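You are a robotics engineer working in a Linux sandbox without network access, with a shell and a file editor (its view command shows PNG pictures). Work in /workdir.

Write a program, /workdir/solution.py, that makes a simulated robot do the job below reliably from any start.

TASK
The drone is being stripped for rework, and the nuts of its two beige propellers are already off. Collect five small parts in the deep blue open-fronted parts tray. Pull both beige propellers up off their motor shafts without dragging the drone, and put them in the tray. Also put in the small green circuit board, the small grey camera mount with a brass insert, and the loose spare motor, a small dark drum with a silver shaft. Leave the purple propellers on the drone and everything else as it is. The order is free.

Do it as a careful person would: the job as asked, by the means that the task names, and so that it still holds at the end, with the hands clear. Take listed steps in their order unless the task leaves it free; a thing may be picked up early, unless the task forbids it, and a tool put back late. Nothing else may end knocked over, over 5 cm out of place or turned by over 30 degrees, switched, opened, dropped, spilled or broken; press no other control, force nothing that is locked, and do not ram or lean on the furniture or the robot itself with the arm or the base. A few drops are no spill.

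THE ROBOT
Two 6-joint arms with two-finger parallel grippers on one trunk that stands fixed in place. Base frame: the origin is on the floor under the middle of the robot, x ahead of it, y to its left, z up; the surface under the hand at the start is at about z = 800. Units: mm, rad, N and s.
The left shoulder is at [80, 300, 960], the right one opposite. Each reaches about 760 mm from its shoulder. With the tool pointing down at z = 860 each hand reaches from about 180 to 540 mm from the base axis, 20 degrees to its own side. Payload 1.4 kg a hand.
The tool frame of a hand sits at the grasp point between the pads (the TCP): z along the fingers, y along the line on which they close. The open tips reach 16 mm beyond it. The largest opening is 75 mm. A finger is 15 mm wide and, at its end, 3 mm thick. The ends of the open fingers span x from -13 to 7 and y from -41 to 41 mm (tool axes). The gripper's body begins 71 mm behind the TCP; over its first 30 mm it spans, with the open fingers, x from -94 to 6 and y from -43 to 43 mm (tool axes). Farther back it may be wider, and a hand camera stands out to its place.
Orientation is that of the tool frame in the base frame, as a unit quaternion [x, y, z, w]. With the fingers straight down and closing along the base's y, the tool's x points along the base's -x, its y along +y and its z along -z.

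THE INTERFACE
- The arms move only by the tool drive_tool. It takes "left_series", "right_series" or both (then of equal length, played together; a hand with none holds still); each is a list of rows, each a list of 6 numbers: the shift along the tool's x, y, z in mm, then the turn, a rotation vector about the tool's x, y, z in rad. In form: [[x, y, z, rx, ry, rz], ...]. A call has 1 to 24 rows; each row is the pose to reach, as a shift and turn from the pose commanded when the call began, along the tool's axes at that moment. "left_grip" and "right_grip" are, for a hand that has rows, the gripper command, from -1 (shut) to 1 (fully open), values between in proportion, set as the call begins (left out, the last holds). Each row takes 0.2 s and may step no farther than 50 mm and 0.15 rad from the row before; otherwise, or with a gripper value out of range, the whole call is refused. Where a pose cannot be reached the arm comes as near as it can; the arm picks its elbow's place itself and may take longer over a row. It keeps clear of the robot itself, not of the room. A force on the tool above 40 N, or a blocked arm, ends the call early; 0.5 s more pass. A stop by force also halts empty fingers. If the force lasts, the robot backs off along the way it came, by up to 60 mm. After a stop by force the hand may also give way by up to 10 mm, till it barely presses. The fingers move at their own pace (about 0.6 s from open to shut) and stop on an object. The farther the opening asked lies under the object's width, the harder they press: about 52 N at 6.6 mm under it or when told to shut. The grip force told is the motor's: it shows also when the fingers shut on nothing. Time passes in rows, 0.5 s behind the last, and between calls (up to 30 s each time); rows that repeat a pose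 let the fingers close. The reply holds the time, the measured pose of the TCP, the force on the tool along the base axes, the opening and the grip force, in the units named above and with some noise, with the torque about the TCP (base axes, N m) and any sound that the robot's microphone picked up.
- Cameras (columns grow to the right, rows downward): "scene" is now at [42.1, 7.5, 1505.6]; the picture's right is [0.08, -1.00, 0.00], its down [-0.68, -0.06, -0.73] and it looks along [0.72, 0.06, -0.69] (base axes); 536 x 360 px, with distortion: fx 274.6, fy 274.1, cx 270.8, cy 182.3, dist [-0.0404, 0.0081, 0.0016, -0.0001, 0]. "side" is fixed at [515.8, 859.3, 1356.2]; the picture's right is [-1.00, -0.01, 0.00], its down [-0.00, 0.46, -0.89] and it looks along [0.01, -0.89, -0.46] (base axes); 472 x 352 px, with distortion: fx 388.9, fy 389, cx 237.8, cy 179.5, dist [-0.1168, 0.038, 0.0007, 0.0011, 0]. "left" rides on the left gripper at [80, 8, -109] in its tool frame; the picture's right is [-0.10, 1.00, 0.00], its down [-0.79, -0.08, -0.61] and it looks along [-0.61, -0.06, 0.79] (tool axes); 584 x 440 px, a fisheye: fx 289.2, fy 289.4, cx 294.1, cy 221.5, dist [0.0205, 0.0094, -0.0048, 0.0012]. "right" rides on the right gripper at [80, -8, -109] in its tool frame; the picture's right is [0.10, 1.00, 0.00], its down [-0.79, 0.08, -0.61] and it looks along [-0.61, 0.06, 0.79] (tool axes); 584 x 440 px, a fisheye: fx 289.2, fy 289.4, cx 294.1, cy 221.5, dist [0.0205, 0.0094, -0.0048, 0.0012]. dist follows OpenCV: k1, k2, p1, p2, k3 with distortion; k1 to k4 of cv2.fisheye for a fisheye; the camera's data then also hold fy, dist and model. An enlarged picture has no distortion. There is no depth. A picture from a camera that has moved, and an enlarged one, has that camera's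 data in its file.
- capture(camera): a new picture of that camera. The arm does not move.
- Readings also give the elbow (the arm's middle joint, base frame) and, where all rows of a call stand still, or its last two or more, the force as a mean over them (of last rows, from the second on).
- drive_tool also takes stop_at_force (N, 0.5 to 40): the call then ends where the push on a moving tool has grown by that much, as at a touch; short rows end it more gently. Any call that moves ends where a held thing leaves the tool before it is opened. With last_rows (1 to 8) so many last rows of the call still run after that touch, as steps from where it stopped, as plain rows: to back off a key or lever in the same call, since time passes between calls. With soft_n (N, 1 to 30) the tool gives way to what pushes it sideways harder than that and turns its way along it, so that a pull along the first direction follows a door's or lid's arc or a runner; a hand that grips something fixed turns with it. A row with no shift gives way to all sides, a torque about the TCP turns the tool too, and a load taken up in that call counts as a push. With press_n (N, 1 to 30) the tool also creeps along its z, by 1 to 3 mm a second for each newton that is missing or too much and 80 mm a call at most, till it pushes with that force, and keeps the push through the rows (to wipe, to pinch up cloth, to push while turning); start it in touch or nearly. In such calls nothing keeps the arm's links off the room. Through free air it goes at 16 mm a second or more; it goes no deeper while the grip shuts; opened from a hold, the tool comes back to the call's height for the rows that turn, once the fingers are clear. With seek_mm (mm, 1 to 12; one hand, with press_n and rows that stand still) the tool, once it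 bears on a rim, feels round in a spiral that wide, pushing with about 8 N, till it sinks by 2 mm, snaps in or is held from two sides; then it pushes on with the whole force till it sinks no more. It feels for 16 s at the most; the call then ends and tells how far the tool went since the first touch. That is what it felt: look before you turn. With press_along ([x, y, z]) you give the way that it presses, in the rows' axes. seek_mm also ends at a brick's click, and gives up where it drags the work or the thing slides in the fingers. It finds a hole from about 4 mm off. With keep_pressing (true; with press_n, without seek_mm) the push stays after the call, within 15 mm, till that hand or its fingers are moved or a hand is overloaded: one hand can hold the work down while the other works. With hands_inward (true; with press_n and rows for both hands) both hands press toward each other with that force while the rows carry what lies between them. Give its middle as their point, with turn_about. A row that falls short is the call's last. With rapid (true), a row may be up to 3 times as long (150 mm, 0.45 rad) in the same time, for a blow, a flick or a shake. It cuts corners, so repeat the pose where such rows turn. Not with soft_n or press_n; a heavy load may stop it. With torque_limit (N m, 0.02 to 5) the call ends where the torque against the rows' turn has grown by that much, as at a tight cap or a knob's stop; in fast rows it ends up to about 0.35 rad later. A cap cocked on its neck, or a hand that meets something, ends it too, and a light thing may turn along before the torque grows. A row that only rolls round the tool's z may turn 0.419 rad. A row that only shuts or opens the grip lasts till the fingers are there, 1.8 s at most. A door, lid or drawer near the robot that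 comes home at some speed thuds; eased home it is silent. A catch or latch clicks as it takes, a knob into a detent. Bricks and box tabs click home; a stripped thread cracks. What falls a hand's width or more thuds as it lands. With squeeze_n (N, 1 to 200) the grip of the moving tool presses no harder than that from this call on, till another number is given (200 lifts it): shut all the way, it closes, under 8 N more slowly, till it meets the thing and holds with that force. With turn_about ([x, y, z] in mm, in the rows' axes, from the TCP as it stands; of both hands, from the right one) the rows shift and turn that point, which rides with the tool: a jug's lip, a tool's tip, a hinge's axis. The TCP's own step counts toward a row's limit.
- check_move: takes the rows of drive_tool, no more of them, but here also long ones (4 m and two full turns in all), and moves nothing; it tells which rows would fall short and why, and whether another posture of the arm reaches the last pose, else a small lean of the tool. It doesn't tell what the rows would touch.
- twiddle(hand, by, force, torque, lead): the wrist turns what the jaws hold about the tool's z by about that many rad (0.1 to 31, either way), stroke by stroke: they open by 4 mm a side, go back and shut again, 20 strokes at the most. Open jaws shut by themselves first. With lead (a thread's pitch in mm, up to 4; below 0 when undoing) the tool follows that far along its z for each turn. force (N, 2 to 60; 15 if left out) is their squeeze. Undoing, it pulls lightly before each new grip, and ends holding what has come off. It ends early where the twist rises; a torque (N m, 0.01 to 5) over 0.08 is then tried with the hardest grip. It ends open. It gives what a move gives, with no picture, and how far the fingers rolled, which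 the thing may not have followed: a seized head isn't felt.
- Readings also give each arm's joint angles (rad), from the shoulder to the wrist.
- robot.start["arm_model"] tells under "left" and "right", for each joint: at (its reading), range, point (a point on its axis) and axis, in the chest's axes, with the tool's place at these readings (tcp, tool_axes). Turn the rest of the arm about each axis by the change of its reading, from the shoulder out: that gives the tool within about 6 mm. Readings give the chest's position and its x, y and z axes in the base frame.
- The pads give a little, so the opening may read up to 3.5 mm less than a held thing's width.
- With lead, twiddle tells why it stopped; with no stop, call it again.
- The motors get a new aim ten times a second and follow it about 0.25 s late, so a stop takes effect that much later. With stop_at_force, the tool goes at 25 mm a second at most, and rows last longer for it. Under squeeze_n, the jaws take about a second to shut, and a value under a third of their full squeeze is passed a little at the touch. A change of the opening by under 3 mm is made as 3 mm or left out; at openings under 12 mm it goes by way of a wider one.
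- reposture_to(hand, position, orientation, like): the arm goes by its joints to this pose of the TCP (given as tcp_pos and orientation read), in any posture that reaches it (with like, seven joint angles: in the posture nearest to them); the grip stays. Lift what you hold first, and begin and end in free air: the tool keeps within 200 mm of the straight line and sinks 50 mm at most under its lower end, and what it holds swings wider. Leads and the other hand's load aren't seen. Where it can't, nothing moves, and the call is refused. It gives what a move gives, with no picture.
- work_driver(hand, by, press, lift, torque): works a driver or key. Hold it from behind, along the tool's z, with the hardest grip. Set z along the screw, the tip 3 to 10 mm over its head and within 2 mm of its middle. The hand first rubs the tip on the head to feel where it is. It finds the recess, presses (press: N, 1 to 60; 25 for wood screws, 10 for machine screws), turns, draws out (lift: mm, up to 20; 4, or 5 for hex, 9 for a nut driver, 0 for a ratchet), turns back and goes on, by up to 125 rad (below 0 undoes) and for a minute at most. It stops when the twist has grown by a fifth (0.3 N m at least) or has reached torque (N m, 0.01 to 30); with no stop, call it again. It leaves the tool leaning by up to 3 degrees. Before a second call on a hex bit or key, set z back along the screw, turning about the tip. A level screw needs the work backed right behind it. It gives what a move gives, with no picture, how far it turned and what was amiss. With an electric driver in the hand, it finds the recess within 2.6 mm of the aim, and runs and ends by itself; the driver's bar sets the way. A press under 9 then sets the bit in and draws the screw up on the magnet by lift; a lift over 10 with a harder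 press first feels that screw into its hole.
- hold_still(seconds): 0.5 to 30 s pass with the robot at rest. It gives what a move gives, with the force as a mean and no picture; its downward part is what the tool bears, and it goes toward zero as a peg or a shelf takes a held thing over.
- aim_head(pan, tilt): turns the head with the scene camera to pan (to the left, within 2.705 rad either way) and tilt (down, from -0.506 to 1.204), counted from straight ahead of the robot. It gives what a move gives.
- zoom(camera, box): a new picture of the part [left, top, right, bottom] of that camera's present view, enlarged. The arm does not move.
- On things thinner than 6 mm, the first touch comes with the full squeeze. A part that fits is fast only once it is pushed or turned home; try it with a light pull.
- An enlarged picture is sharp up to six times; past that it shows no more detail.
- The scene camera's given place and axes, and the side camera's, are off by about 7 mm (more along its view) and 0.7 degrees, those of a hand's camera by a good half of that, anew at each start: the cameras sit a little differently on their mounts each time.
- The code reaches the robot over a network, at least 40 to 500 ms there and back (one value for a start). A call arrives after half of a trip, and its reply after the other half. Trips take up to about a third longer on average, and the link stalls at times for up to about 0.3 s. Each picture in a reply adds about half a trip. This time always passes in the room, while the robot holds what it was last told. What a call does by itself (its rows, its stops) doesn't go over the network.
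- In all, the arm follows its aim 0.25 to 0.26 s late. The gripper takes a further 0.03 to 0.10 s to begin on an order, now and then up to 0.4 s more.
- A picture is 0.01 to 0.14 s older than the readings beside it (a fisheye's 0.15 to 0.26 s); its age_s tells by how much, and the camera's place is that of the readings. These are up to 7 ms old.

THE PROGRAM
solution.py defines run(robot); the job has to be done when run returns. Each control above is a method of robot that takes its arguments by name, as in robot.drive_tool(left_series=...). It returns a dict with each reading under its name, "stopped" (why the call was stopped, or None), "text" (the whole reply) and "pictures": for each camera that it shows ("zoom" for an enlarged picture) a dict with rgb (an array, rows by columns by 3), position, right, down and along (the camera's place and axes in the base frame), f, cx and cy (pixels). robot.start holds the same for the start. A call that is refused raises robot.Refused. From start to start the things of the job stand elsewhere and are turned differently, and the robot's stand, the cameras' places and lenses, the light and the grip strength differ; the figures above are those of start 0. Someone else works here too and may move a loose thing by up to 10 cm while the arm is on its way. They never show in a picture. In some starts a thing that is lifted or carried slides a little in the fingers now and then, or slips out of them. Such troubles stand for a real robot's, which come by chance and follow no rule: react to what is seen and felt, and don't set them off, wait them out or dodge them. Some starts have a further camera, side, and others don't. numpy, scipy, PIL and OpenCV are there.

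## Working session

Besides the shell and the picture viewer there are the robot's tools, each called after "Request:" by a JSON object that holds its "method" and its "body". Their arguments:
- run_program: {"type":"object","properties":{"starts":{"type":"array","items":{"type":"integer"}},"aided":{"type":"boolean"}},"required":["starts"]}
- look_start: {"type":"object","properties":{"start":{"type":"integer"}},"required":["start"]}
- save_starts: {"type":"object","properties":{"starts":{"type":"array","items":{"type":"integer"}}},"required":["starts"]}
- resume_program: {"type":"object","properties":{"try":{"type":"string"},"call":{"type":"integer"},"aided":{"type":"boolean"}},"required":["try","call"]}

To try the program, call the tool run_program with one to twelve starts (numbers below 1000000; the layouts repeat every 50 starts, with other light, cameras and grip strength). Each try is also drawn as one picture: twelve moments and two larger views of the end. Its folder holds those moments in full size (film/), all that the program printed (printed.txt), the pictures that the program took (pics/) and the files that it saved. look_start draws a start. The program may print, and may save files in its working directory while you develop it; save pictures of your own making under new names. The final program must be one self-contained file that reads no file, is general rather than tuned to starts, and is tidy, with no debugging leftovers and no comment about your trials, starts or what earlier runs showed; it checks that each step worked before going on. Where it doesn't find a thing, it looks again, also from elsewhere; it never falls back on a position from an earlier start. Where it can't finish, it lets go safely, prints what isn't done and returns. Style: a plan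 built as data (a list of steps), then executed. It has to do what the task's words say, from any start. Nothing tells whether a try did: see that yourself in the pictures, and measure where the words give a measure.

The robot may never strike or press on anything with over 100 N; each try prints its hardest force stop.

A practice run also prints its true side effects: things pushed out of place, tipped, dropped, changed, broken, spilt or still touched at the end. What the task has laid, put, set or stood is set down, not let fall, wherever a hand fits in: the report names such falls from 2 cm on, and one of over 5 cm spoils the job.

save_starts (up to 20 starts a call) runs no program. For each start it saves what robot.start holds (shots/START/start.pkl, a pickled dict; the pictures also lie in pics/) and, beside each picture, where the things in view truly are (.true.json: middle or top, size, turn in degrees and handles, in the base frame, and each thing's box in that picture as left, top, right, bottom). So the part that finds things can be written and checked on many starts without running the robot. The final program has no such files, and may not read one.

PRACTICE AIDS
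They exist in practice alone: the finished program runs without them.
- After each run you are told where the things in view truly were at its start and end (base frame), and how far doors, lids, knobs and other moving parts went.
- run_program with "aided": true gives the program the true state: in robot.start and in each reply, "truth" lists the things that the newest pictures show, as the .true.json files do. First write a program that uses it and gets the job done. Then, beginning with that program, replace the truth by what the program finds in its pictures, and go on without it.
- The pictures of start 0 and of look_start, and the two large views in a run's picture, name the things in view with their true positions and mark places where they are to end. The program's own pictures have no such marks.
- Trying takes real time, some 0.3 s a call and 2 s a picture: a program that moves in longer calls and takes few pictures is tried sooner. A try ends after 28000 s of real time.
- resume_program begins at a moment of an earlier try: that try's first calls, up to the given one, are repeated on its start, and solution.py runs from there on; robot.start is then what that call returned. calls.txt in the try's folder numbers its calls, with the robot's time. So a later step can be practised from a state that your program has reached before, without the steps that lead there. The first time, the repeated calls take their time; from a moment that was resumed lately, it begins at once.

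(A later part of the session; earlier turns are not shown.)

```bash
cd /workdir; mkdir -p dev view; cat > dev/summ.py <<'E'
import json,pickle,glob,os
import numpy as np
for i in range(50):
    d=f'shots/{i}'
    if not os.path.exists(d+'/start.pkl'): continue
    s=pickle.load(open(d+'/start.pkl','rb'))
    th={}
    for c in ['scene','side','left','right']:
        f=f'{d}/pics/000_{c}.true.json'
        if os.path.exists(f):
            for t in json.load(open(f))['things']:
                th[(t['name'],tuple(t['centre']))]=t
    print('==',i,list(s['pictures']),'L',s['left_tcp_pos'],'R',s['right_tcp_pos'],s['chest position'],s['head pan, tilt'],s['pictures']['scene']['position'],s['pictures']['scene']['rgb'].shape,s['pictures']['scene']['f'])
    for (n,c),t in sorted(th.items()):
        if n in('propeller','parts bin','spare motor','circuit board','printed camera mount','front left motor'):
            print('   ',n,c,t.get('size'),t.get('yaw'),t.get('tilt'),t.get('handles',''))
E
python3 dev/summ.py
```

```text
== 0 ['scene', 'right', 'left', 'side'] L [306.0, 300.4, 885.2] R [397.2, -300.4, 884.8] [0.1, -0.0, 960.0] [0.086, 0.757] [  42.1    7.5 1505.6] (360, 536, 3) 274.6
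    circuit board (473.0, -12.0, 801.0) [36.0, 36.0, 3.0] -137.0 0 
    circuit board (650.0, 390.0, 806.0) [36.0, 36.0, 3.0] -82.0 0 
    front left motor (698.0, -111.0, 831.0) None None None [[698.0, -111.0, 830.0]]
    parts bin (478.0, 302.0, 862.0) [150.0, 235.0, 125.0] 167.0 0 [[504.0, 413.0, 865.0]]
    printed camera mount (415.0, -11.0, 807.0) [44.0, 32.0, 14.0] 52.0 0 
    propeller (696.0, -124.0, 842.0) [102.0, 114.0, 7.0] -90.0 0 
    propeller (716.0, 68.0, 842.0) [114.0, 104.0, 7.0] -90.0 0 
    spare motor (594.0, 6.0, 802.0) [26.0, 26.0, 3.0] -168.0 0 
== 1 ['scene', 'right', 'left', 'side'] L [305.2, 300.3, 884.9] R [397.9, -300.8, 884.7] [-0.1, 0.0, 959.9] [0.401, 1.005] [  21.9   28.8 1485.5] (360, 536, 3) 236.0
    circuit board (340.0, -13.0, 801.0) [36.0, 36.0, 3.0] 66.0 0 
    circuit board (650.0, 340.0, 806.0) [36.0, 36.0, 3.0] -82.0 0 
    front left motor (698.0, -161.0, 831.0) None None None [[698.0, -161.0, 830.0]]
    parts bin (452.0, 189.0, 862.0) [150.0, 235.0, 125.0] 151.0 0 [[508.0, 289.0, 865.0]]
    printed camera mount (462.0, -20.0, 807.0) [44.0, 32.0, 14.0] -103.0 0 
    propeller (696.0, -174.0, 842.0) [102.0, 114.0, 7.0] -90.0 0 
    propeller (716.0, 18.0, 842.0) [114.0, 104.0, 7.0] -90.0 0 
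    spare motor (542.0, 21.0, 802.0) [26.0, 26.0, 3.0] -31.0 0 
== 2 ['scene', 'right', 'left', 'side'] L [393.9, 297.4, 891.1] R [397.6, -303.0, 884.5] [0.2, -0.1, 959.9] [0.403, 0.883] [  29.1   32.  1495. ] (360, 536, 3) 248.9
    circuit board (497.0, 70.0, 801.0) [36.0, 36.0, 3.0] 24.0 0 
    circuit board (600.0, 390.0, 806.0) [36.0, 36.0, 3.0] -82.0 0 
    front left motor (648.0, -111.0, 831.0) None None None [[648.0, -111.0, 830.0]]
    parts bin (402.0, 288.0, 862.0) [150.0, 235.0, 125.0] -180.0 0 [[401.0, 402.0, 865.0]]
    printed camera mount (367.0, 83.0, 807.0) [44.0, 32.0, 14.0] 110.0 0 
    propeller (646.0, -124.0, 842.0) [102.0, 114.0, 7.0] -90.0 0 
    propeller (666.0, 68.0, 842.0) [114.0, 104.0, 7.0] -90.0 0 
    spare motor (427.0, 141.0, 802.0) [26.0, 26.0, 3.0] -48.0 0 
== 3 ['scene', 'right', 'left', 'side'] L [306.3, 300.2, 885.1] R [398.0, -298.1, 884.5] [-0.2, -0.1, 960.0] [0.314, 0.723] [  39.7   27.7 1508.9] (360, 536, 3) 257.5
    circuit board (409.0, 241.0, 801.0) [36.0, 36.0, 3.0] 114.0 0 
    circuit board (700.0, 440.0, 806.0) [36.0, 36.0, 3.0] -82.0 0 
    front left motor (748.0, -61.0, 831.0) None None None [[748.0, -61.0, 830.0]]
    parts bin (490.0, 420.0, 862.0) [150.0, 235.0, 125.0] -7.0 0 [[475.0, 306.0, 865.0]]
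    printed camera mount (495.0, 89.0, 807.0) [44.0, 32.0, 14.0] -139.0 0 
    propeller (746.0, -74.0, 842.0) [102.0, 114.0, 7.0] -90.0 0 
    propeller (766.0, 118.0, 842.0) [114.0, 104.0, 7.0] -90.0 0 
    spare motor (476.0, 215.0, 802.0) [26.0, 26.0, 3.0] 97.0 0 
== 4 ['scene', 'right', 'left', 'side'] L [399.2, 300.5, 884.3] R [397.6, -302.7, 884.2] [-0.1, 0.0, 960.0] [0.073, 1.103] [  20.3    4.9 1478.6] (360, 536, 3) 262.2
    circuit board (477.0, 13.0, 801.0) [36.0, 36.0, 3.0] -3.0 0 
    circuit board (600.0, 240.0, 806.0) [36.0, 36.0, 3.0] -82.0 0 
    front left motor (648.0, -261.0, 831.0) None None None [[648.0, -261.0, 830.0]]
    parts bin (389.0, 206.0, 862.0) [150.0, 235.0, 125.0] 118.0 0 [[491.0, 259.0, 865.0]]
    printed camera mount (449.0, -218.0, 807.0) [44.0, 32.0, 14.0] -46.0 0 
    propeller (646.0, -274.0, 842.0) [102.0, 114.0, 7.0] -90.0 0 
    propeller (666.0, -82.0, 842.0) [114.0, 104.0, 7.0] -90.0 0 
== 5 ['scene', 'right', 'left', 'side'] L [498.6, 300.8, 888.4] R [397.6, -300.1, 884.6] [0.1, 0.2, 959.9] [0.216, 0.899] [  32.7   17.4 1493.7] (360, 536, 3) 263.0
    circuit board (388.0, 72.0, 801.0) [36.0, 36.0, 3.0] -81.0 0 
    circuit board (650.0, 290.0, 806.0) [36.0, 36.0, 3.0] -82.0 0 
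    parts bin (454.0, 244.0, 862.0) [150.0, 235.0, 125.0] 128.0 0 [[544.0, 315.0, 865.0]]
    printed camera mount (532.0, -166.0, 807.0) [44.0, 32.0, 14.0] -28.0 0 
    propeller (696.0, -224.0, 842.0) [102.0, 114.0, 7.0] -90.0 0 
    propeller (716.0, -32.0, 842.0) [114.0, 104.0, 7.0] -90.0 0 
    spare motor (474.0, 34.0, 802.0) [26.0, 26.0, 3.0] -33.0 0 
== 6 ['scene', 'right', 'left', 'side'] L [397.6, 300.9, 884.7] R [397.6, -302.8, 884.3] [0.1, 0.1, 960.0] [0.154, 1.023] [  25.6   11.1 1484.2] (360, 536, 3) 296.6
    circuit board (455.0, 6.0, 801.0) [36.0, 36.0, 3.0] -89.0 0 
    circuit board (650.0, 340.0, 806.0) [36.0, 36.0, 3.0] -82.0 0 
    front left motor (698.0, -161.0, 831.0) None None None [[698.0, -161.0, 830.0]]
    parts bin (436.0, 207.0, 862.0) [150.0, 235.0, 125.0] -107.0 0 [[326.0, 240.0, 865.0]]
    printed camera mount (474.0, -62.0, 807.0) [44.0, 32.0, 14.0] 166.0 0 
    propeller (696.0, -174.0, 842.0) [102.0, 114.0, 7.0] -90.0 0 
    propeller (716.0, 18.0, 842.0) [114.0, 104.0, 7.0] -90.0 0 
    spare motor (457.0, 62.0, 802.0) [26.0, 26.0, 3.0] 119.0 0 
== 7 ['scene', 'right', 'left', 'side'] L [307.6, 302.1, 885.5] R [399.1, -300.9, 884.4] [-0.1, -0.0, 959.7] [0.339, 0.819] [  34.5   28.3 1500.4] (360, 536, 3) 278.4
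    circuit board (395.0, 142.0, 801.0) [36.0, 36.0, 3.0] -97.0 0 
    circuit board (650.0, 390.0, 806.0) [36.0, 36.0, 3.0] -82.0 0 
    front left motor (698.0, -111.0, 831.0) None None None [[698.0, -111.0, 830.0]]
    parts bin (448.0, 274.0, 862.0) [150.0, 235.0, 125.0] -74.0 0 [[338.0, 242.0, 865.0]]
    printed camera mount (535.0, -63.0, 807.0) [44.0, 32.0, 14.0] -69.0 0 
    propeller (696.0, -124.0, 842.0) [102.0, 114.0, 7.0] -90.0 0 
    propeller (716.0, 68.0, 842.0) [114.0, 104.0, 7.0] -90.0 0 
    spare motor (567.0, 111.0, 802.0) [26.0, 26.0, 3.0] 158.0 0 
== 8 ['scene', 'right', 'left', 'side'] L [396.5, 300.9, 884.5] R [396.8, -301.8, 884.3] [0.2, 0.0, 960.0] [0.215, 0.833] [  36.6   18.  1499.2] (360, 536, 3) 231.8
    circuit board (469.0, -123.0, 801.0) [36.0, 36.0, 3.0] -143.0 0 
    circuit board (650.0, 290.0, 806.0) [36.0, 36.0, 3.0] -82.0 0 
    front left motor (698.0, -211.0, 831.0) None None None [[698.0, -211.0, 830.0]]
    parts bin (401.0, 251.0, 862.0) [150.0, 235.0, 125.0] 162.0 0 [[436.0, 360.0, 865.0]]
    printed camera mount (442.0, 12.0, 807.0) [44.0, 32.0, 14.0] -28.0 0 
    propeller (696.0, -224.0, 842.0) [102.0, 114.0, 7.0] -90.0 0 
    propeller (716.0, -32.0, 842.0) [114.0, 104.0, 7.0] -90.0 0 
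    spare motor (590.0, 51.0, 802.0) [26.0, 26.0, 3.0] 11.0 0 
== 9 ['scene', 'right', 'left', 'side'] L [397.3, 300.4, 886.6] R [398.2, -300.5, 885.5] [0.1, -0.1, 960.1] [-0.052, 0.977] [  29.4   -4.  1487.6] (360, 536, 3) 259.0
    circuit board (393.0, -39.0, 801.0) [36.0, 36.0, 3.0] 48.0 0 
    circuit board (600.0, 340.0, 806.0) [36.0, 36.0, 3.0] -82.0 0 
    front left motor (648.0, -161.0, 831.0) None None None [[648.0, -161.0, 830.0]]
    parts bin (398.0, 241.0, 862.0) [150.0, 235.0, 125.0] -86.0 0 [[284.0, 234.0, 865.0]]
    printed camera mount (458.0, -13.0, 807.0) [44.0, 32.0, 14.0] -41.0 0 
    propeller (646.0, -174.0, 842.0) [102.0, 114.0, 7.0] -90.0 0 
    propeller (666.0, 18.0, 842.0) [114.0, 104.0, 7.0] -90.0 0 
    spare motor (447.0, 105.0, 802.0) [26.0, 26.0, 3.0] -44.0 0 
== 10 ['scene', 'right', 'left', 'side'] L [397.9, 300.3, 885.3] R [398.2, -301.6, 884.6] [0.0, 0.1, 960.2] [0.323, 0.859] [  32.8   26.4 1497.1] (360, 536, 3) 280.1
    circuit board (498.0, 104.0, 801.0) [36.0, 36.0, 3.0] 131.0 0 
    circuit board (650.0, 340.0, 806.0) [36.0, 36.0, 3.0] -82.0 0 
    front left motor (698.0, -161.0, 831.0) None None None [[698.0, -161.0, 830.0]]
    parts bin (425.0, 260.0, 862.0) [150.0, 235.0, 125.0] 7.0 0 [[439.0, 146.0, 865.0]]
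    printed camera mount (544.0, -74.0, 807.0) [44.0, 32.0, 14.0] 84.0 0 
    propeller (696.0, -174.0, 842.0) [102.0, 114.0, 7.0] -90.0 0 
    propeller (716.0, 18.0, 842.0) [114.0, 104.0, 7.0] -90.0 0 
    spare motor (452.0, 57.0, 802.0) [26.0, 26.0, 3.0] 157.0 0 
== 11 ['scene', 'right', 'left', 'side'] L [377.7, 409.8, 885.5] R [397.7, -297.5, 883.9] [-0.1, 0.0, 960.1] [-0.007, 0.962] [ 3.0700e+01 -5.0000e-01  1.4888e+03] (360, 536, 3) 240.5
    circuit board (404.0, 21.0, 801.0) [36.0, 36.0, 3.0] -75.0 0 
    circuit board (700.0, 340.0, 806.0) [36.0, 36.0, 3.0] -82.0 0 
    front left motor (748.0, -161.0, 831.0) None None None [[748.0, -161.0, 830.0]]
    parts bin (481.0, 271.0, 862.0) [150.0, 235.0, 125.0] 109.0 0 [[589.0, 308.0, 865.0]]
    printed camera mount (520.0, 114.0, 807.0) [44.0, 32.0, 14.0] 114.0 0 
    propeller (746.0, -174.0, 842.0) [102.0, 114.0, 7.0] -90.0 0 
    propeller (766.0, 18.0, 842.0) [114.0, 104.0, 7.0] -90.0 0 
    spare motor (594.0, 107.0, 802.0) [26.0, 26.0, 3.0] -39.0 0 
== 12 ['scene', 'right', 'left', 'side'] L [309.8, 300.1, 888.1] R [397.3, -303.4, 884.6] [-0.1, -0.0, 959.9] [-0.105, 0.845] [  37.3   -8.8 1498.1] (360, 536, 3) 245.3
    circuit board (427.0, 9.0, 801.0) [36.0, 36.0, 3.0] -179.0 0 
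    circuit board (550.0, 290.0, 806.0) [36.0, 36.0, 3.0] -82.0 0 
    front left motor (598.0, -211.0, 831.0) None None None [[598.0, -211.0, 830.0]]
    parts bin (368.0, 205.0, 862.0) [150.0, 235.0, 125.0] 3.0 0 [[375.0, 91.0, 865.0]]
    printed camera mount (380.0, -126.0, 807.0) [44.0, 32.0, 14.0] -62.0 0 
    propeller (596.0, -224.0, 842.0) [102.0, 114.0, 7.0] -90.0 0 
    propeller (616.0, -32.0, 842.0) [114.0, 104.0, 7.0] -90.0 0 
    propeller (727.0, -205.0, 842.0) [110.0, 111.0, 7.0] -90.0 0 
    spare motor (350.0, -56.0, 802.0) [26.0, 26.0, 3.0] 112.0 0 
== 13 ['scene', 'right', 'left', 'side'] L [305.4, 297.9, 884.6] R [395.8, -303.0, 884.3] [-0.0, 0.1, 960.1] [0.335, 0.853] [  32.7   27.5 1497.5] (360, 536, 3) 250.9
    circuit board (528.0, 141.0, 801.0) [36.0, 36.0, 3.0] 57.0 0 
    circuit board (700.0, 340.0, 806.0) [36.0, 36.0, 3.0] -82.0 0 
    front left motor (748.0, -161.0, 831.0) None None None [[748.0, -161.0, 830.0]]
    parts bin (525.0, 350.0, 862.0) [150.0, 235.0, 125.0] -65.0 0 [[421.0, 301.0, 865.0]]
    printed camera mount (452.0, -25.0, 807.0) [44.0, 32.0, 14.0] 82.0 0 
    propeller (746.0, -174.0, 842.0) [102.0, 114.0, 7.0] -90.0 0 
    propeller (766.0, 18.0, 842.0) [114.0, 104.0, 7.0] -90.0 0 
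== 14 ['scene', 'right', 'left', 'side'] L [298.5, 246.3, 884.2] R [396.5, -301.3, 884.4] [-0.1, -0.0, 960.0] [0.182, 0.923] [  31.9   14.2 1491.8] (360, 536, 3) 292.6
    circuit board (492.0, -37.0, 801.0) [36.0, 36.0, 3.0] -90.0 0 
    circuit board (650.0, 340.0, 806.0) [36.0, 36.0, 3.0] -82.0 0 
    front left motor (698.0, -161.0, 831.0) None None None [[698.0, -161.0, 830.0]]
    parts bin (448.0, 329.0, 862.0) [150.0, 235.0, 125.0] 13.0 0 [[474.0, 218.0, 865.0]]
    printed camera mount (496.0, 135.0, 807.0) [44.0, 32.0, 14.0] 12.0 0 
    propeller (696.0, -174.0, 842.0) [102.0, 114.0, 7.0] -90.0 0 
    propeller (716.0, 18.0, 842.0) [114.0, 104.0, 7.0] -90.0 0 
    spare motor (490.0, 68.0, 802.0) [26.0, 26.0, 3.0] 23.0 0 
== 15 ['scene', 'right', 'left', 'side'] L [308.3, 298.2, 885.3] R [398.3, -300.0, 884.5] [-0.1, 0.1, 960.0] [0.56, 0.707] [  31.    48.3 1510.4] (360, 536, 3) 239.8
    circuit board (606.0, 145.0, 801.0) [36.0, 36.0, 3.0] 166.0 0 
    circuit board (700.0, 440.0, 806.0) [36.0, 36.0, 3.0] -82.0 0 
    front left motor (748.0, -61.0, 831.0) None None None [[748.0, -61.0, 830.0]]
    parts bin (464.0, 424.0, 862.0) [150.0, 235.0, 125.0] -162.0 0 [[429.0, 533.0, 865.0]]
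    printed camera mount (565.0, -33.0, 807.0) [44.0, 32.0, 14.0] -87.0 0 
    propeller (746.0, -74.0, 842.0) [102.0, 114.0, 7.0] -90.0 0 
    propeller (766.0, 118.0, 842.0) [114.0, 104.0, 7.0] -90.0 0 
    spare motor (514.0, 231.0, 802.0) [26.0, 26.0, 3.0] -32.0 0 
== 16 ['scene', 'right', 'left', 'side'] L [306.8, 299.5, 885.1] R [396.6, -300.9, 884.4] [0.1, -0.0, 960.2] [-0.077, 1.1] [  20.6   -5.2 1478.8] (360, 536, 3) 227.8
    circuit board (352.0, -150.0, 801.0) [36.0, 36.0, 3.0] 58.0 0 
    circuit board (600.0, 240.0, 806.0) [36.0, 36.0, 3.0] -82.0 0 
    front left motor (648.0, -261.0, 831.0) None None None [[648.0, -261.0, 830.0]]
    parts bin (400.0, 147.0, 862.0) [150.0, 235.0, 125.0] -147.0 0 [[338.0, 243.0, 865.0]]
    printed camera mount (467.0, -191.0, 807.0) [44.0, 32.0, 14.0] 11.0 0 
    propeller (646.0, -274.0, 842.0) [102.0, 114.0, 7.0] -90.0 0 
    propeller (666.0, -82.0, 842.0) [114.0, 104.0, 7.0] -90.0 0 
    propeller (777.0, -255.0, 842.0) [110.0, 111.0, 7.0] -90.0 0 
    spare motor (454.0, -119.0, 802.0) [26.0, 26.0, 3.0] 139.0 0 
== 17 ['scene', 'right', 'left', 'side'] L [389.4, 221.4, 886.9] R [397.0, -301.0, 884.4] [-0.1, 0.0, 959.9] [0.335, 0.956] [  26.7   25.4 1489.2] (360, 536, 3) 288.1
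    circuit board (350.0, 48.0, 801.0) [36.0, 36.0, 3.0] -25.0 0 
    circuit board (600.0, 340.0, 806.0) [36.0, 36.0, 3.0] -82.0 0 
    front left motor (648.0, -161.0, 831.0) None None None [[648.0, -161.0, 830.0]]
    parts bin (410.0, 262.0, 862.0) [150.0, 235.0, 125.0] 15.0 0 [[440.0, 152.0, 865.0]]
    printed camera mount (401.0, -113.0, 807.0) [44.0, 32.0, 14.0] -54.0 0 
    propeller (646.0, -174.0, 842.0) [102.0, 114.0, 7.0] -90.0 0 
    propeller (666.0, 18.0, 842.0) [114.0, 104.0, 7.0] -90.0 0 
    spare motor (457.0, 51.0, 802.0) [26.0, 26.0, 3.0] -70.0 0 
== 18 ['scene', 'right', 'left', 'side'] L [378.3, 408.6, 888.8] R [397.2, -299.4, 884.3] [0.1, 0.2, 960.0] [0.267, 1.019] [  24.2   19.2 1484.6] (360, 536, 3) 258.5
    circuit board (299.0, -48.0, 801.0) [36.0, 36.0, 3.0] 1.0 0 
    circuit board (600.0, 240.0, 806.0) [36.0, 36.0, 3.0] -82.0 0 
    front left motor (648.0, -261.0, 831.0) None None None [[648.0, -261.0, 830.0]]
    parts bin (388.0, 263.0, 862.0) [150.0, 235.0, 125.0] -107.0 0 [[278.0, 296.0, 865.0]]
    printed camera mount (486.0, -170.0, 807.0) [44.0, 32.0, 14.0] 9.0 0 
    propeller (646.0, -274.0, 842.0) [102.0, 114.0, 7.0] -90.0 0 
    propeller (666.0, -82.0, 842.0) [114.0, 104.0, 7.0] -90.0 0 
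    spare motor (434.0, -89.0, 802.0) [26.0, 26.0, 3.0] -34.0 0 
== 19 ['scene', 'right', 'left', 'side'] L [399.3, 298.9, 886.6] R [398.1, -302.4, 884.4] [0.0, 0.0, 960.0] [0.168, 0.848] [  36.5   14.  1497.9] (360, 536, 3) 267.8
    circuit board (309.0, 61.0, 801.0) [36.0, 36.0, 3.0] 31.0 0 
    circuit board (600.0, 240.0, 806.0) [36.0, 36.0, 3.0] -82.0 0 
    front left motor (648.0, -261.0, 831.0) None None None [[648.0, -261.0, 830.0]]
    parts bin (431.0, 307.0, 862.0) [150.0, 235.0, 125.0] 24.0 0 [[478.0, 203.0, 865.0]]
    printed camera mount (472.0, -220.0, 807.0) [44.0, 32.0, 14.0] 26.0 0 
    propeller (646.0, -274.0, 842.0) [102.0, 114.0, 7.0] -90.0 0 
    propeller (666.0, -82.0, 842.0) [114.0, 104.0, 7.0] -90.0 0 
    spare motor (547.0, -127.0, 802.0) [26.0, 26.0, 3.0] 141.0 0 
== 20 ['scene', 'right', 'left', 'side'] L [397.9, 301.1, 884.6] R [399.3, -301.1, 884.5] [0.1, 0.0, 959.9] [0.428, 0.935] [  25.3   32.5 1490.8] (360, 536, 3) 256.9
    circuit board (558.0, 164.0, 801.0) [36.0, 36.0, 3.0] 154.0 0 
    circuit board (700.0, 440.0, 806.0) [36.0, 36.0, 3.0] -82.0 0 
    front left motor (748.0, -61.0, 831.0) None None None [[748.0, -61.0, 830.0]]
    parts bin (494.0, 446.0, 862.0) [150.0, 235.0, 125.0] 62.0 0 [[595.0, 393.0, 865.0]]
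    printed camera mount (506.0, 162.0, 807.0) [44.0, 32.0, 14.0] 86.0 0 
    propeller (746.0, -74.0, 842.0) [102.0, 114.0, 7.0] -90.0 0 
    propeller (766.0, 118.0, 842.0) [114.0, 104.0, 7.0] -90.0 0 
    spare motor (563.0, 66.0, 802.0) [26.0, 26.0, 3.0] -160.0 0 
== 21 ['scene', 'right', 'left', 'side'] L [497.9, 299.6, 869.8] R [397.6, -302.7, 884.4] [-0.0, 0.0, 960.2] [0.522, 0.974] [  19.8   37.8 1487.8] (360, 536, 3) 257.1
    circuit board (349.0, 200.0, 801.0) [36.0, 36.0, 3.0] -178.0 0 
    circuit board (650.0, 390.0, 806.0) [36.0, 36.0, 3.0] -82.0 0 
    front left motor (698.0, -111.0, 831.0) None None None [[698.0, -111.0, 830.0]]
    parts bin (475.0, 402.0, 862.0) [150.0, 235.0, 125.0] 74.0 0 [[585.0, 370.0, 865.0]]
    printed camera mount (517.0, 7.0, 807.0) [44.0, 32.0, 14.0] -32.0 0 
    propeller (696.0, -124.0, 842.0) [102.0, 114.0, 7.0] -90.0 0 
    propeller (716.0, 68.0, 842.0) [114.0, 104.0, 7.0] -90.0 0 
    spare motor (424.0, 144.0, 802.0) [26.0, 26.0, 3.0] 3.0 0 
== 22 ['scene', 'right', 'left', 'side'] L [306.0, 297.5, 884.5] R [397.9, -297.0, 884.2] [0.1, -0.0, 960.0] [0.471, 0.932] [  24.    35.7 1491.1] (360, 536, 3) 224.1
    circuit board (451.0, 63.0, 801.0) [36.0, 36.0, 3.0] -170.0 0 
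    circuit board (700.0, 390.0, 806.0) [36.0, 36.0, 3.0] -82.0 0 
    front left motor (748.0, -111.0, 831.0) None None None [[748.0, -111.0, 830.0]]
    parts bin (485.0, 312.0, 862.0) [150.0, 235.0, 125.0] 163.0 0 [[518.0, 422.0, 865.0]]
    printed camera mount (490.0, -45.0, 807.0) [44.0, 32.0, 14.0] 130.0 0 
    propeller (746.0, -124.0, 842.0) [102.0, 114.0, 7.0] -90.0 0 
    propeller (766.0, 68.0, 842.0) [114.0, 104.0, 7.0] -90.0 0 
    spare motor (501.0, 32.0, 802.0) [26.0, 26.0, 3.0] 146.0 0 
== 23 ['scene', 'right', 'left', 'side'] L [303.0, 300.9, 890.7] R [398.3, -299.6, 884.5] [-0.1, 0.1, 959.8] [0.351, 1.011] [  22.9   25.2 1485.1] (360, 536, 3) 268.8
    circuit board (544.0, 78.0, 801.0) [36.0, 36.0, 3.0] 5.0 0 
    circuit board (650.0, 290.0, 806.0) [36.0, 36.0, 3.0] -82.0 0 
    front left motor (698.0, -211.0, 831.0) None None None [[698.0, -211.0, 830.0]]
    parts bin (512.0, 266.0, 862.0) [150.0, 235.0, 125.0] 9.0 0 [[530.0, 153.0, 865.0]]
    printed camera mount (528.0, -104.0, 807.0) [44.0, 32.0, 14.0] -99.0 0 
    propeller (696.0, -224.0, 842.0) [102.0, 114.0, 7.0] -90.0 0 
    propeller (716.0, -32.0, 842.0) [114.0, 104.0, 7.0] -90.0 0 
    propeller (827.0, -205.0, 842.0) [110.0, 111.0, 7.0] -90.0 0 
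    spare motor (492.0, 66.0, 802.0) [26.0, 26.0, 3.0] -148.0 0 
== 24 ['scene', 'right', 'left', 'side'] L [305.8, 302.2, 884.7] R [396.6, -303.4, 884.2] [0.2, -0.0, 960.0] [0.141, 1.014] [  26.4   10.3 1484.9] (360, 536, 3) 298.6
    circuit board (476.0, -135.0, 801.0) [36.0, 36.0, 3.0] -50.0 0 
    circuit board (650.0, 290.0, 806.0) [36.0, 36.0, 3.0] -82.0 0 
    front left motor (698.0, -211.0, 831.0) None None None [[698.0, -211.0, 830.0]]
    parts bin (494.0, 335.0, 862.0) [150.0, 235.0, 125.0] -23.0 0 [[449.0, 230.0, 865.0]]
    printed camera mount (547.0, -142.0, 807.0) [44.0, 32.0, 14.0] -169.0 0 
    propeller (696.0, -224.0, 842.0) [102.0, 114.0, 7.0] -90.0 0 
    propeller (716.0, -32.0, 842.0) [114.0, 104.0, 7.0] -90.0 0 
    propeller (827.0, -205.0, 842.0) [110.0, 111.0, 7.0] -90.0 0 
    spare motor (598.0, 16.0, 802.0) [26.0, 26.0, 3.0] -12.0 0 
== 25 ['scene', 'right', 'left', 'side'] L [398.2, 300.8, 885.6] R [398.8, -299.5, 884.4] [-0.1, -0.1, 960.1] [0.468, 0.923] [  24.7   35.7 1491.8] (360, 536, 3) 294.2
    circuit board (464.0, 167.0, 801.0) [36.0, 36.0, 3.0] 85.0 0 
    circuit board (700.0, 390.0, 806.0) [36.0, 36.0, 3.0] -82.0 0 
    front left motor (748.0, -111.0, 831.0) None None None [[748.0, -111.0, 830.0]]
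    parts bin (482.0, 385.0, 862.0) [150.0, 235.0, 125.0] -60.0 0 [[383.0, 328.0, 865.0]]
    printed camera mount (564.0, 32.0, 807.0) [44.0, 32.0, 14.0] 69.0 0 
    propeller (746.0, -124.0, 842.0) [102.0, 114.0, 7.0] -90.0 0 
    propeller (766.0, 68.0, 842.0) [114.0, 104.0, 7.0] -90.0 0 
    spare motor (646.0, 84.0, 802.0) [26.0, 26.0, 3.0] 27.0 0 
== 26 ['scene', 'right', 'left', 'side'] L [388.0, 222.7, 887.2] R [397.5, -300.1, 885.3] [-0.1, 0.1, 960.0] [-0.058, 0.831] [  38.5   -4.8 1499.4] (360, 536, 3) 238.1
    circuit board (394.0, 2.0, 801.0) [36.0, 36.0, 3.0] 165.0 0 
    circuit board (650.0, 340.0, 806.0) [36.0, 36.0, 3.0] -82.0 0 
    front left motor (698.0, -161.0, 831.0) None None None [[698.0, -161.0, 830.0]]
    parts bin (433.0, 218.0, 862.0) [150.0, 235.0, 125.0] -157.0 0 [[389.0, 324.0, 865.0]]
    printed camera mount (549.0, 8.0, 807.0) [44.0, 32.0, 14.0] 112.0 0 
    propeller (696.0, -174.0, 842.0) [102.0, 114.0, 7.0] -90.0 0 
    propeller (716.0, 18.0, 842.0) [114.0, 104.0, 7.0] -90.0 0 
    spare motor (465.0, 1.0, 802.0) [26.0, 26.0, 3.0] -4.0 0 
== 27 ['scene', 'right', 'left', 'side'] L [294.1, 379.0, 885.1] R [397.6, -302.7, 884.6] [0.1, -0.0, 960.1] [-0.052, 0.946] [  31.5   -4.1 1490. ] (360, 536, 3) 217.6
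    circuit board (517.0, 3.0, 801.0) [36.0, 36.0, 3.0] 115.0 0 
    circuit board (600.0, 240.0, 806.0) [36.0, 36.0, 3.0] -82.0 0 
    front left motor (648.0, -261.0, 831.0) None None None [[648.0, -261.0, 830.0]]
    parts bin (425.0, 260.0, 862.0) [150.0, 235.0, 125.0] -57.0 0 [[329.0, 197.0, 865.0]]
    printed camera mount (393.0, -210.0, 807.0) [44.0, 32.0, 14.0] 1.0 0 
    propeller (646.0, -274.0, 842.0) [102.0, 114.0, 7.0] -90.0 0 
    propeller (666.0, -82.0, 842.0) [114.0, 104.0, 7.0] -90.0 0 
    spare motor (360.0, -2.0, 802.0) [26.0, 26.0, 3.0] 174.0 0 
== 28 ['scene', 'right', 'left', 'side'] L [497.3, 299.4, 888.4] R [397.2, -300.5, 885.4] [-0.0, 0.2, 960.1] [0.367, 0.789] [  35.2   31.1 1502.9] (360, 536, 3) 230.9
    circuit board (496.0, -17.0, 801.0) [36.0, 36.0, 3.0] 61.0 0 
    circuit board (600.0, 340.0, 806.0) [36.0, 36.0, 3.0] -82.0 0 
    front left motor (648.0, -161.0, 831.0) None None None [[648.0, -161.0, 830.0]]
    parts bin (395.0, 303.0, 862.0) [150.0, 235.0, 125.0] -12.0 0 [[371.0, 191.0, 865.0]]
    printed camera mount (505.0, -99.0, 807.0) [44.0, 32.0, 14.0] 108.0 0 
    propeller (646.0, -174.0, 842.0) [102.0, 114.0, 7.0] -90.0 0 
    propeller (666.0, 18.0, 842.0) [114.0, 104.0, 7.0] -90.0 0 
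    spare motor (533.0, 200.0, 802.0) [26.0, 26.0, 3.0] 83.0 0 
```

```bash
cd /workdir; cat > dev/mont.py <<'E'
import pickle,cv2,numpy as np
ims=[]
for i in range(12):
    s=pickle.load(open(f'shots/{i}/start.pkl','rb'))
    im=s['pictures']['scene']['rgb'][:,:,::-1].copy()
    cv2.putText(im,str(i),(5,25),0,0.8,(0,0,255),2)
    ims.append(im)
cv2.imwrite('view/m.png',np.vstack([np.hstack(ims[r*3:r*3+3]) for r in range(4)]))
E
python3 dev/mont.py
```

```text
(no output)
```

View /workdir/view/m.png

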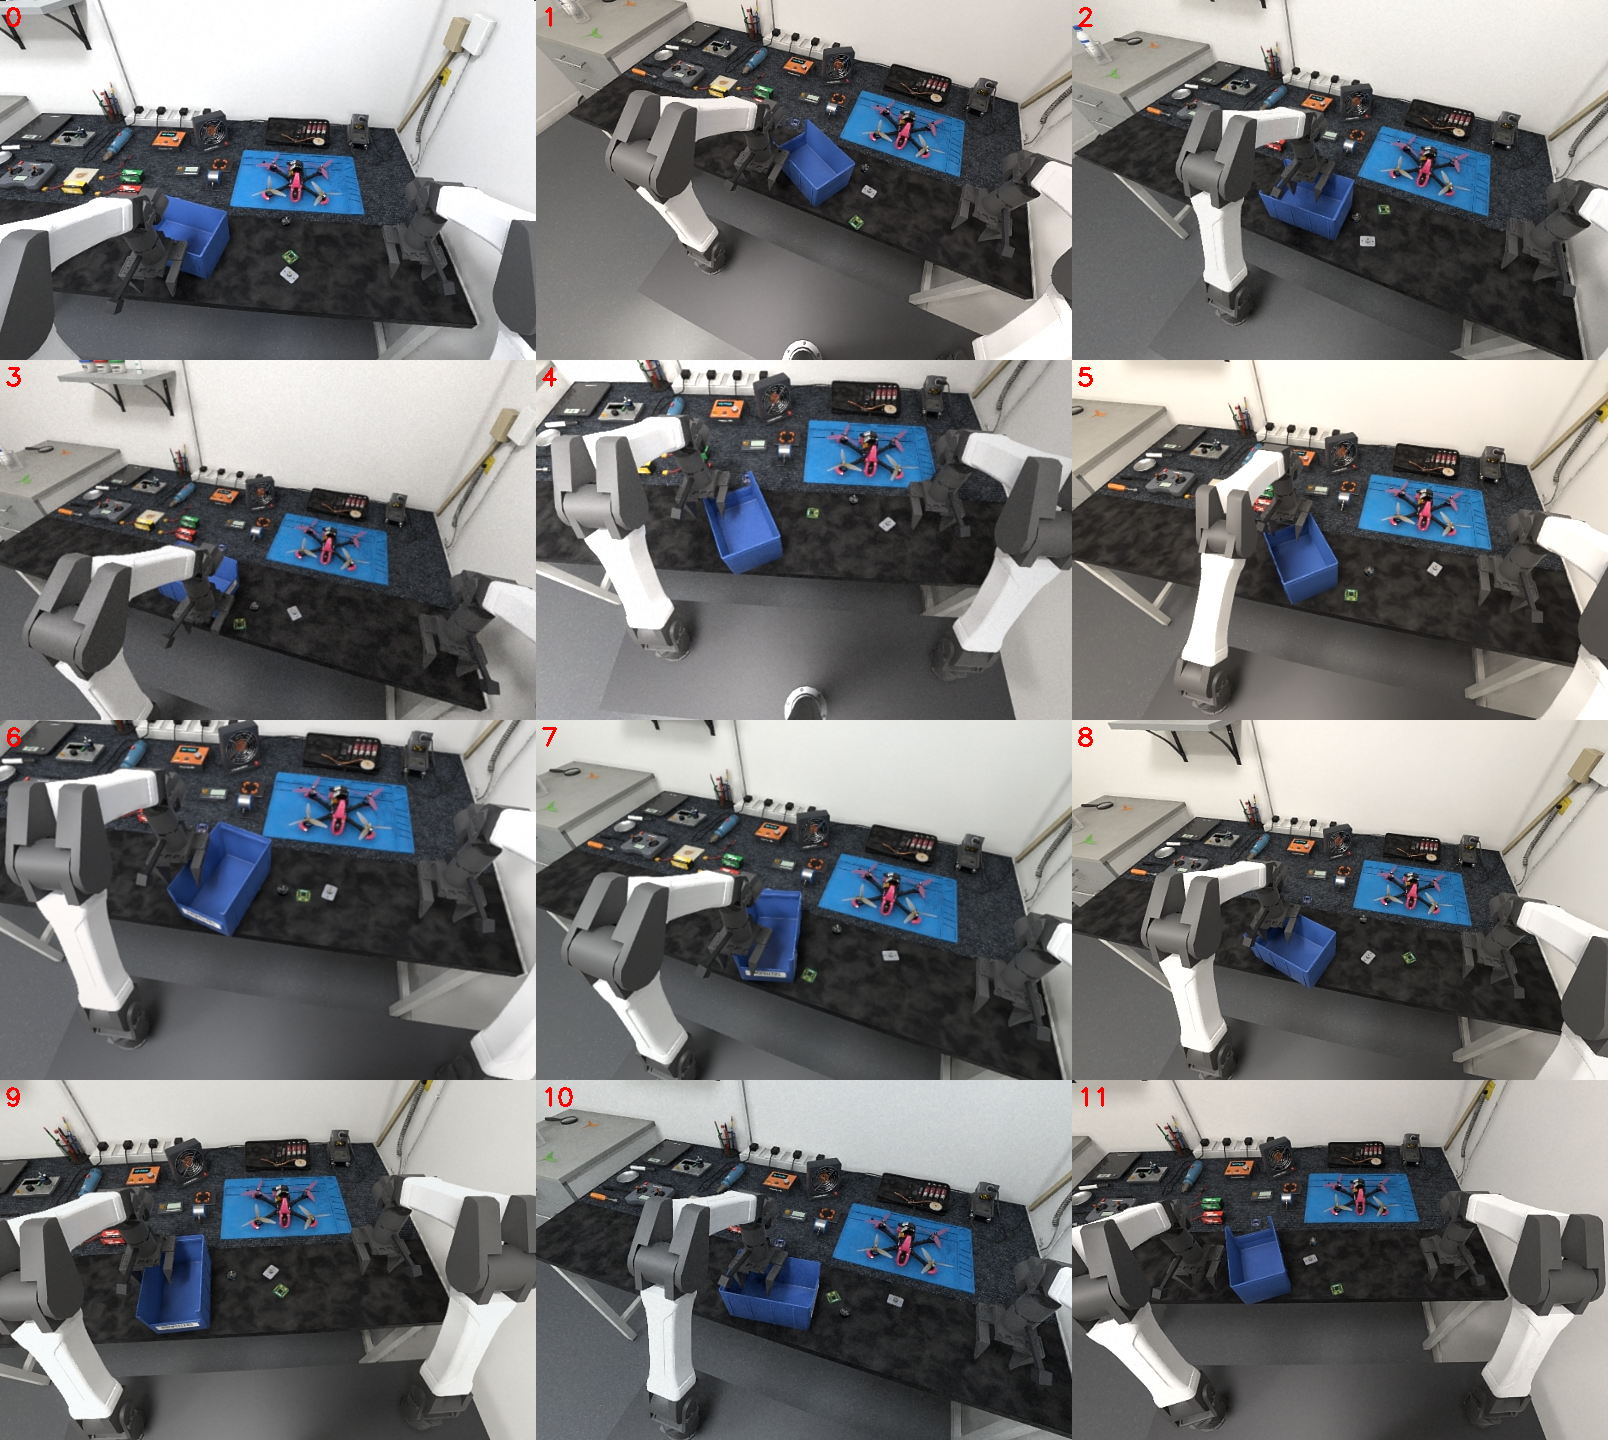

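```bash
cd /workdir; cat > dev/kin.py <<'E'
import numpy as np
from scipy.spatial.transform import Rotation as Rot

def unit(v):
    v=np.asarray(v,float); return v/np.linalg.norm(v)
def rotv(v): return Rot.from_rotvec(v).as_matrix()
DOWN=np.diag([-1.,1.,-1.])
def tool_rot(az,tilt=0.,roll=0.):
    """fingers lean by tilt toward azimuth az; roll about the fingers"""
    return rotv([0,0,az])@rotv([0,-tilt,0])@DOWN@rotv([0,0,roll])

class Kin:
    def __init__(s,model,chest):
        s.at=np.array(model['at']); s.rng=np.array(model['range'])
        s.pt=np.array(model['point'])+chest; s.ax=np.array(model['axis'])
        s.tcp=np.array(model['tcp'])+chest; s.R=np.array(model['tool_axes']).T
        s.idx=[i for i in range(7) if np.linalg.norm(s.ax[i])>.5]
    def fk(s,q):
        R=np.eye(3);t=np.zeros(3);pts=[];axs=[]
        for i in s.idx:
            a=unit(s.ax[i]);pts.append(R@s.pt[i]+t);axs.append(R@a)
            Ri=rotv(a*(q[i]-s.at[i]))
            t=t+R@(s.pt[i]-Ri@s.pt[i]);R=R@Ri
        return R@s.tcp+t,R@s.R,np.array(pts),np.array(axs)
    def ik(s,p,R,q0=None,margin=0.02,it=60):
        q=np.array(s.at if q0 is None else q0,float)
        for k in range(it):
            pp,RR,pts,axs=s.fk(q)
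            e=np.r_[p-pp,200*Rot.from_matrix(R@RR.T).as_rotvec()]
            if np.linalg.norm(e)<.2: break
            J=np.vstack([np.cross(axs,pp-pts).T,200*axs.T])
            dq=np.linalg.solve(J.T@J+25*np.eye(6),J.T@e)
            dq*=min(1,.4/np.abs(dq).max())
            q[s.idx]=np.clip(q[s.idx]+dq,s.rng[s.idx,0]+margin,s.rng[s.idx,1]-margin)
        return q,np.linalg.norm(e)
E
cat > dev/t1.py <<'E'
import pickle,sys
sys.path.insert(0,'dev')
from kin import *
np.set_printoptions(precision=2,suppress=True,linewidth=150)
for st in (0,5):
  s=pickle.load(open(f'shots/{st}/start.pkl','rb'))
  for side in ('left','right'):
    k=Kin(s['arm_model'][side],np.array(s['chest position']))
    p,R,pts,axs=k.fk(np.array([0,0,0,0,0,np.pi/2,0]))
    print(side,p,R.T.ravel());print(np.c_[pts,axs])
k=Kin(s['arm_model']['left'],np.array(s['chest position']))
for d in (480,520,560,600,640,680,700,720,740,750,760):
  for z in (842,):
    o=[]
    for roll in (0,45,90,110):
        for t in range(0,91,3):
            q,e=k.ik(np.array([60+d,300,z]),tool_rot(0,np.radians(t),np.radians(roll)))
            if e<1: o.append((roll,t,round(q[3],2)));break
    print(d,z,o)
E
python3 dev/t1.py | sed 's/np.float64//g'
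```

```text
left [  64.12  300.03 1709.34] [ 1. -0.  0.  0.  1.  0.  0. -0.  1.]
[[  60.1   300.    919.1     0.      0.     -1.  ]
 [  80.1   300.02  960.      0.      1.      0.  ]
 [  80.11  299.97 1223.99    0.      1.     -0.  ]
 [  20.13  300.02 1469.04    0.      1.     -0.  ]
 [ -19.29  300.06 1543.04   -1.      0.      0.  ]
 [  20.2   300.01 1578.34   -0.      0.     -1.  ]]
right [  64.01 -300.04 1709.21] [ 1. -0. -0.  0.  1.  0.  0. -0.  1.]
[[  60.1  -300.    919.1     0.      0.      1.  ]
 [  80.1  -300.01  960.     -0.      1.      0.  ]
 [  80.1  -299.95 1223.95   -0.      1.      0.  ]
 [  20.06 -300.01 1468.91   -0.      1.      0.  ]
 [ -19.53 -300.02 1542.92    1.      0.     -0.  ]
 [  19.98 -300.06 1578.21    0.     -0.      1.  ]]
left [  64.03  300.19 1709.18] [ 1.  0. -0. -0.  1. -0.  0.  0.  1.]
[[  60.1   300.2   919.      0.      0.     -1.  ]
 [  80.1   300.14  959.9     0.      1.      0.  ]
 [  80.13  300.19 1223.92    0.      1.     -0.  ]
 [  20.08  300.11 1468.84    0.      1.     -0.  ]
 [ -19.41  300.19 1542.88   -1.      0.      0.  ]
 [  20.08  300.19 1578.15   -0.     -0.     -1.  ]]
right [  64.09 -299.79 1709.18] [ 1.  0.  0.  0.  1.  0. -0. -0.  1.]
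[[  60.1  -299.8   919.      0.      0.      1.  ]
 [  80.1  -299.82  959.9     0.      1.      0.  ]
 [  80.1  -299.76 1223.89    0.      1.      0.  ]
 [  20.11 -299.81 1468.9     0.      1.     -0.  ]
 [ -19.38 -299.76 1542.91    1.     -0.      0.  ]
 [  20.12 -299.81 1578.2    -0.     -0.      1.  ]]
480 842 [(0, 3, (0.63)), (45, 0, (0.62)), (90, 0, (1.02)), (110, 0, (1.15))]
520 842 [(0, 12, (0.58)), (45, 9, (0.57)), (90, 3, (0.67)), (110, 0, (0.72))]
560 842 [(0, 21, (0.56)), (45, 18, (0.54)), (90, 12, (0.65)), (110, 6, (0.35))]
600 842 [(0, 30, (0.55)), (45, 27, (0.51)), (90, 21, (0.62)), (110, 15, (0.24))]
640 842 [(0, 39, (0.5)), (45, 36, (0.45)), (90, 30, (0.56)), (110, 27, (0.62))]
680 842 [(0, 48, (0.29)), (45, 48, (0.61)), (90, 39, (0.38)), (110, 39, (0.71))]
700 842 [(0, 54, (0.4)), (45, 51, (0.24)), (90, 45, (0.41)), (110, 45, (0.7))]
720 842 [(0, 60, (0.37)), (45, 60, (0.58)), (90, 51, (0.32)), (110, 51, (0.65))]
740 842 [(0, 69, (0.52)), (45, 66, (0.43)), (90, 60, (0.45)), (110, 57, (0.51))]
750 842 [(0, 72, (0.39)), (45, 72, (0.5)), (90, 66, (0.48)), (110, 60, (0.33))]
760 842 [(0, 78, (0.4)), (45, 78, (0.45)), (90, 72, (0.4)), (110, 66, (0.24))]
```

```bash
cd /workdir; cat > dev/explore_head.py <<'E'
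import pickle,cv2,time
np.set_printoptions(precision=2,suppress=True,linewidth=170)
LOG=[]
class Bot:
    def __init__(s,robot):
        s.r=robot;s.last=robot.start
        s.kin={h:Kin(robot.start['arm_model'][h],np.array(robot.start['chest position'])) for h in('left','right')}
        s.cmd={h:s.pose(h) for h in('left','right')}
    def pose(s,h):
        return np.array(s.last[h+'_tcp_pos']),Rot.from_quat(s.last[h+'_orientation']).as_matrix()
    def call(s,name,tag='',**kw):
        t=time.time()
        o=getattr(s.r,name)(**kw)
        if 'left_tcp_pos' in o: s.last=o
        LOG.append((name,tag,kw,o))
        print(len(LOG),name,tag,'clock',o.get('clock'),'pics',list(o.get('pictures',{})),'stopped',o.get('stopped'),'%.1fs'%(time.time()-t))
        return o
    def rows(s,h,p,R,step=40,ang=.12,n=None):
        p0,R0=s.cmd[h]
        d=R0.T@(np.array(p)-p0);rv=Rot.from_matrix(R0.T@R).as_rotvec()
        n=n or int(max(1,np.ceil(np.linalg.norm(d)/step),np.ceil(np.linalg.norm(rv)/ang)))
        return [list(map(float,np.r_[d,rv]*(i+1)/n)) for i in range(n)]
    def move(s,h,p,R,tag='',grip=None,step=40,hold=0,**kw):
        rows=s.rows(h,p,R,step);rows+= [rows[-1]]*hold
        kw[h+'_series']=rows
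        if grip is not None: kw[h+'_grip']=grip
        o=s.call('drive_tool',tag,**kw)
        s.cmd[h]=(np.array(p,float),R)
        s.show(h)
        return o
    def show(s,h):
        pm,Rm=s.pose(h);p,R=s.cmd[h]
        print('   ',h,'cmd',p,'err',pm-p,'rot',np.degrees(Rot.from_matrix(Rm@R.T).as_rotvec()),'F',s.last[h+'_force'],'w',s.last[h+'_gripper_width'],s.last[h+'_grasp_force'],'q',s.last[h+'_joint angles'])
    def zoom_at(s,cam,pic,P,half,tag=''):
        u=project(pic,np.array([P]))[0];H,W=pic['rgb'].shape[:2]
        hw=half;hh=half*H/W
        return s.call('zoom',tag,camera=cam,box=[float(u[0]-hw),float(u[1]-hh),float(u[0]+hw),float(u[1]+hh)])
def project(pic,P):
    C=np.array([pic['right'],pic['down'],pic['along']])
    X=(np.asarray(P,float)-pic['position'])@C.T
    K=np.array([[pic['f'],0,pic['cx']],[0,pic.get('fy',pic['f']),pic['cy']],[0,0,1]])
    if pic.get('model')=='fisheye':
        return cv2.fisheye.projectPoints(X[None],np.zeros(3),np.zeros(3),K,np.array(pic['dist'],float))[0][0]
    return cv2.projectPoints(X,np.zeros(3),np.zeros(3),K,np.array(pic.get('dist',np.zeros(5)),float))[0][:,0]
def save(): pickle.dump(LOG,open('log.pkl','wb'))
E
cat > dev/ex1.py <<'E'
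def run(robot):
    b=Bot(robot)
    try:
        T={}
        for t in robot.start['truth']: T.setdefault(t['name'],[]).append(t)
        for h in('left','right'):
            p,R=b.cmd[h]; b.move(h,p+[0,0,150],R,'up')
        o=b.call('aim_head',pan=0.0,tilt=0.9)
        o=b.call('capture',camera='scene');sc=o['pictures']['scene']
        print(o['text'])
        o=b.zoom_at('scene',sc,[750,-20,830],50,'drone');print(o['text']);print({k:(v if k!='rgb' else v.shape) for k,v in o['pictures']['zoom'].items()})
        b.zoom_at('scene',sc,[500,0,800],60,'parts')
        h='left'
        az=np.arctan2(68-300,700-60)
        for d,z,t,r in((480,1000,20,0),(560,920,45,0),(620,890,55,0)):
            o=b.move(h,[60+d*np.cos(az),300+d*np.sin(az),z],tool_rot(az,np.radians(t),r),'look',hold=1)
            o=b.call('capture',camera=h)
        pic=o['pictures'][h]
        b.zoom_at(h,pic,[700,63,842],90,'propA')
        h='right'
        az=np.arctan2(-111+300,700-60)
        for d,z,t,r in((480,1000,20,0),(560,920,45,0),(610,890,50,0)):
            o=b.move(h,[60+d*np.cos(az),-300+d*np.sin(az),z],tool_rot(az,np.radians(t),r),'look',hold=1)
            o=b.call('capture',camera=h)
        pic=o['pictures'][h]
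        b.zoom_at(h,pic,[698,-111,842],90,'propB')
        o=b.call('capture',camera='side');pic=o['pictures']['side']
        b.zoom_at('side',pic,[680,0,870],80,'side')
        b.zoom_at('side',pic,[480,200,950],150,'side')
    finally: save()
E
cat dev/kin.py dev/explore_head.py dev/ex1.py > solution.py
```

```text
(no output)
```

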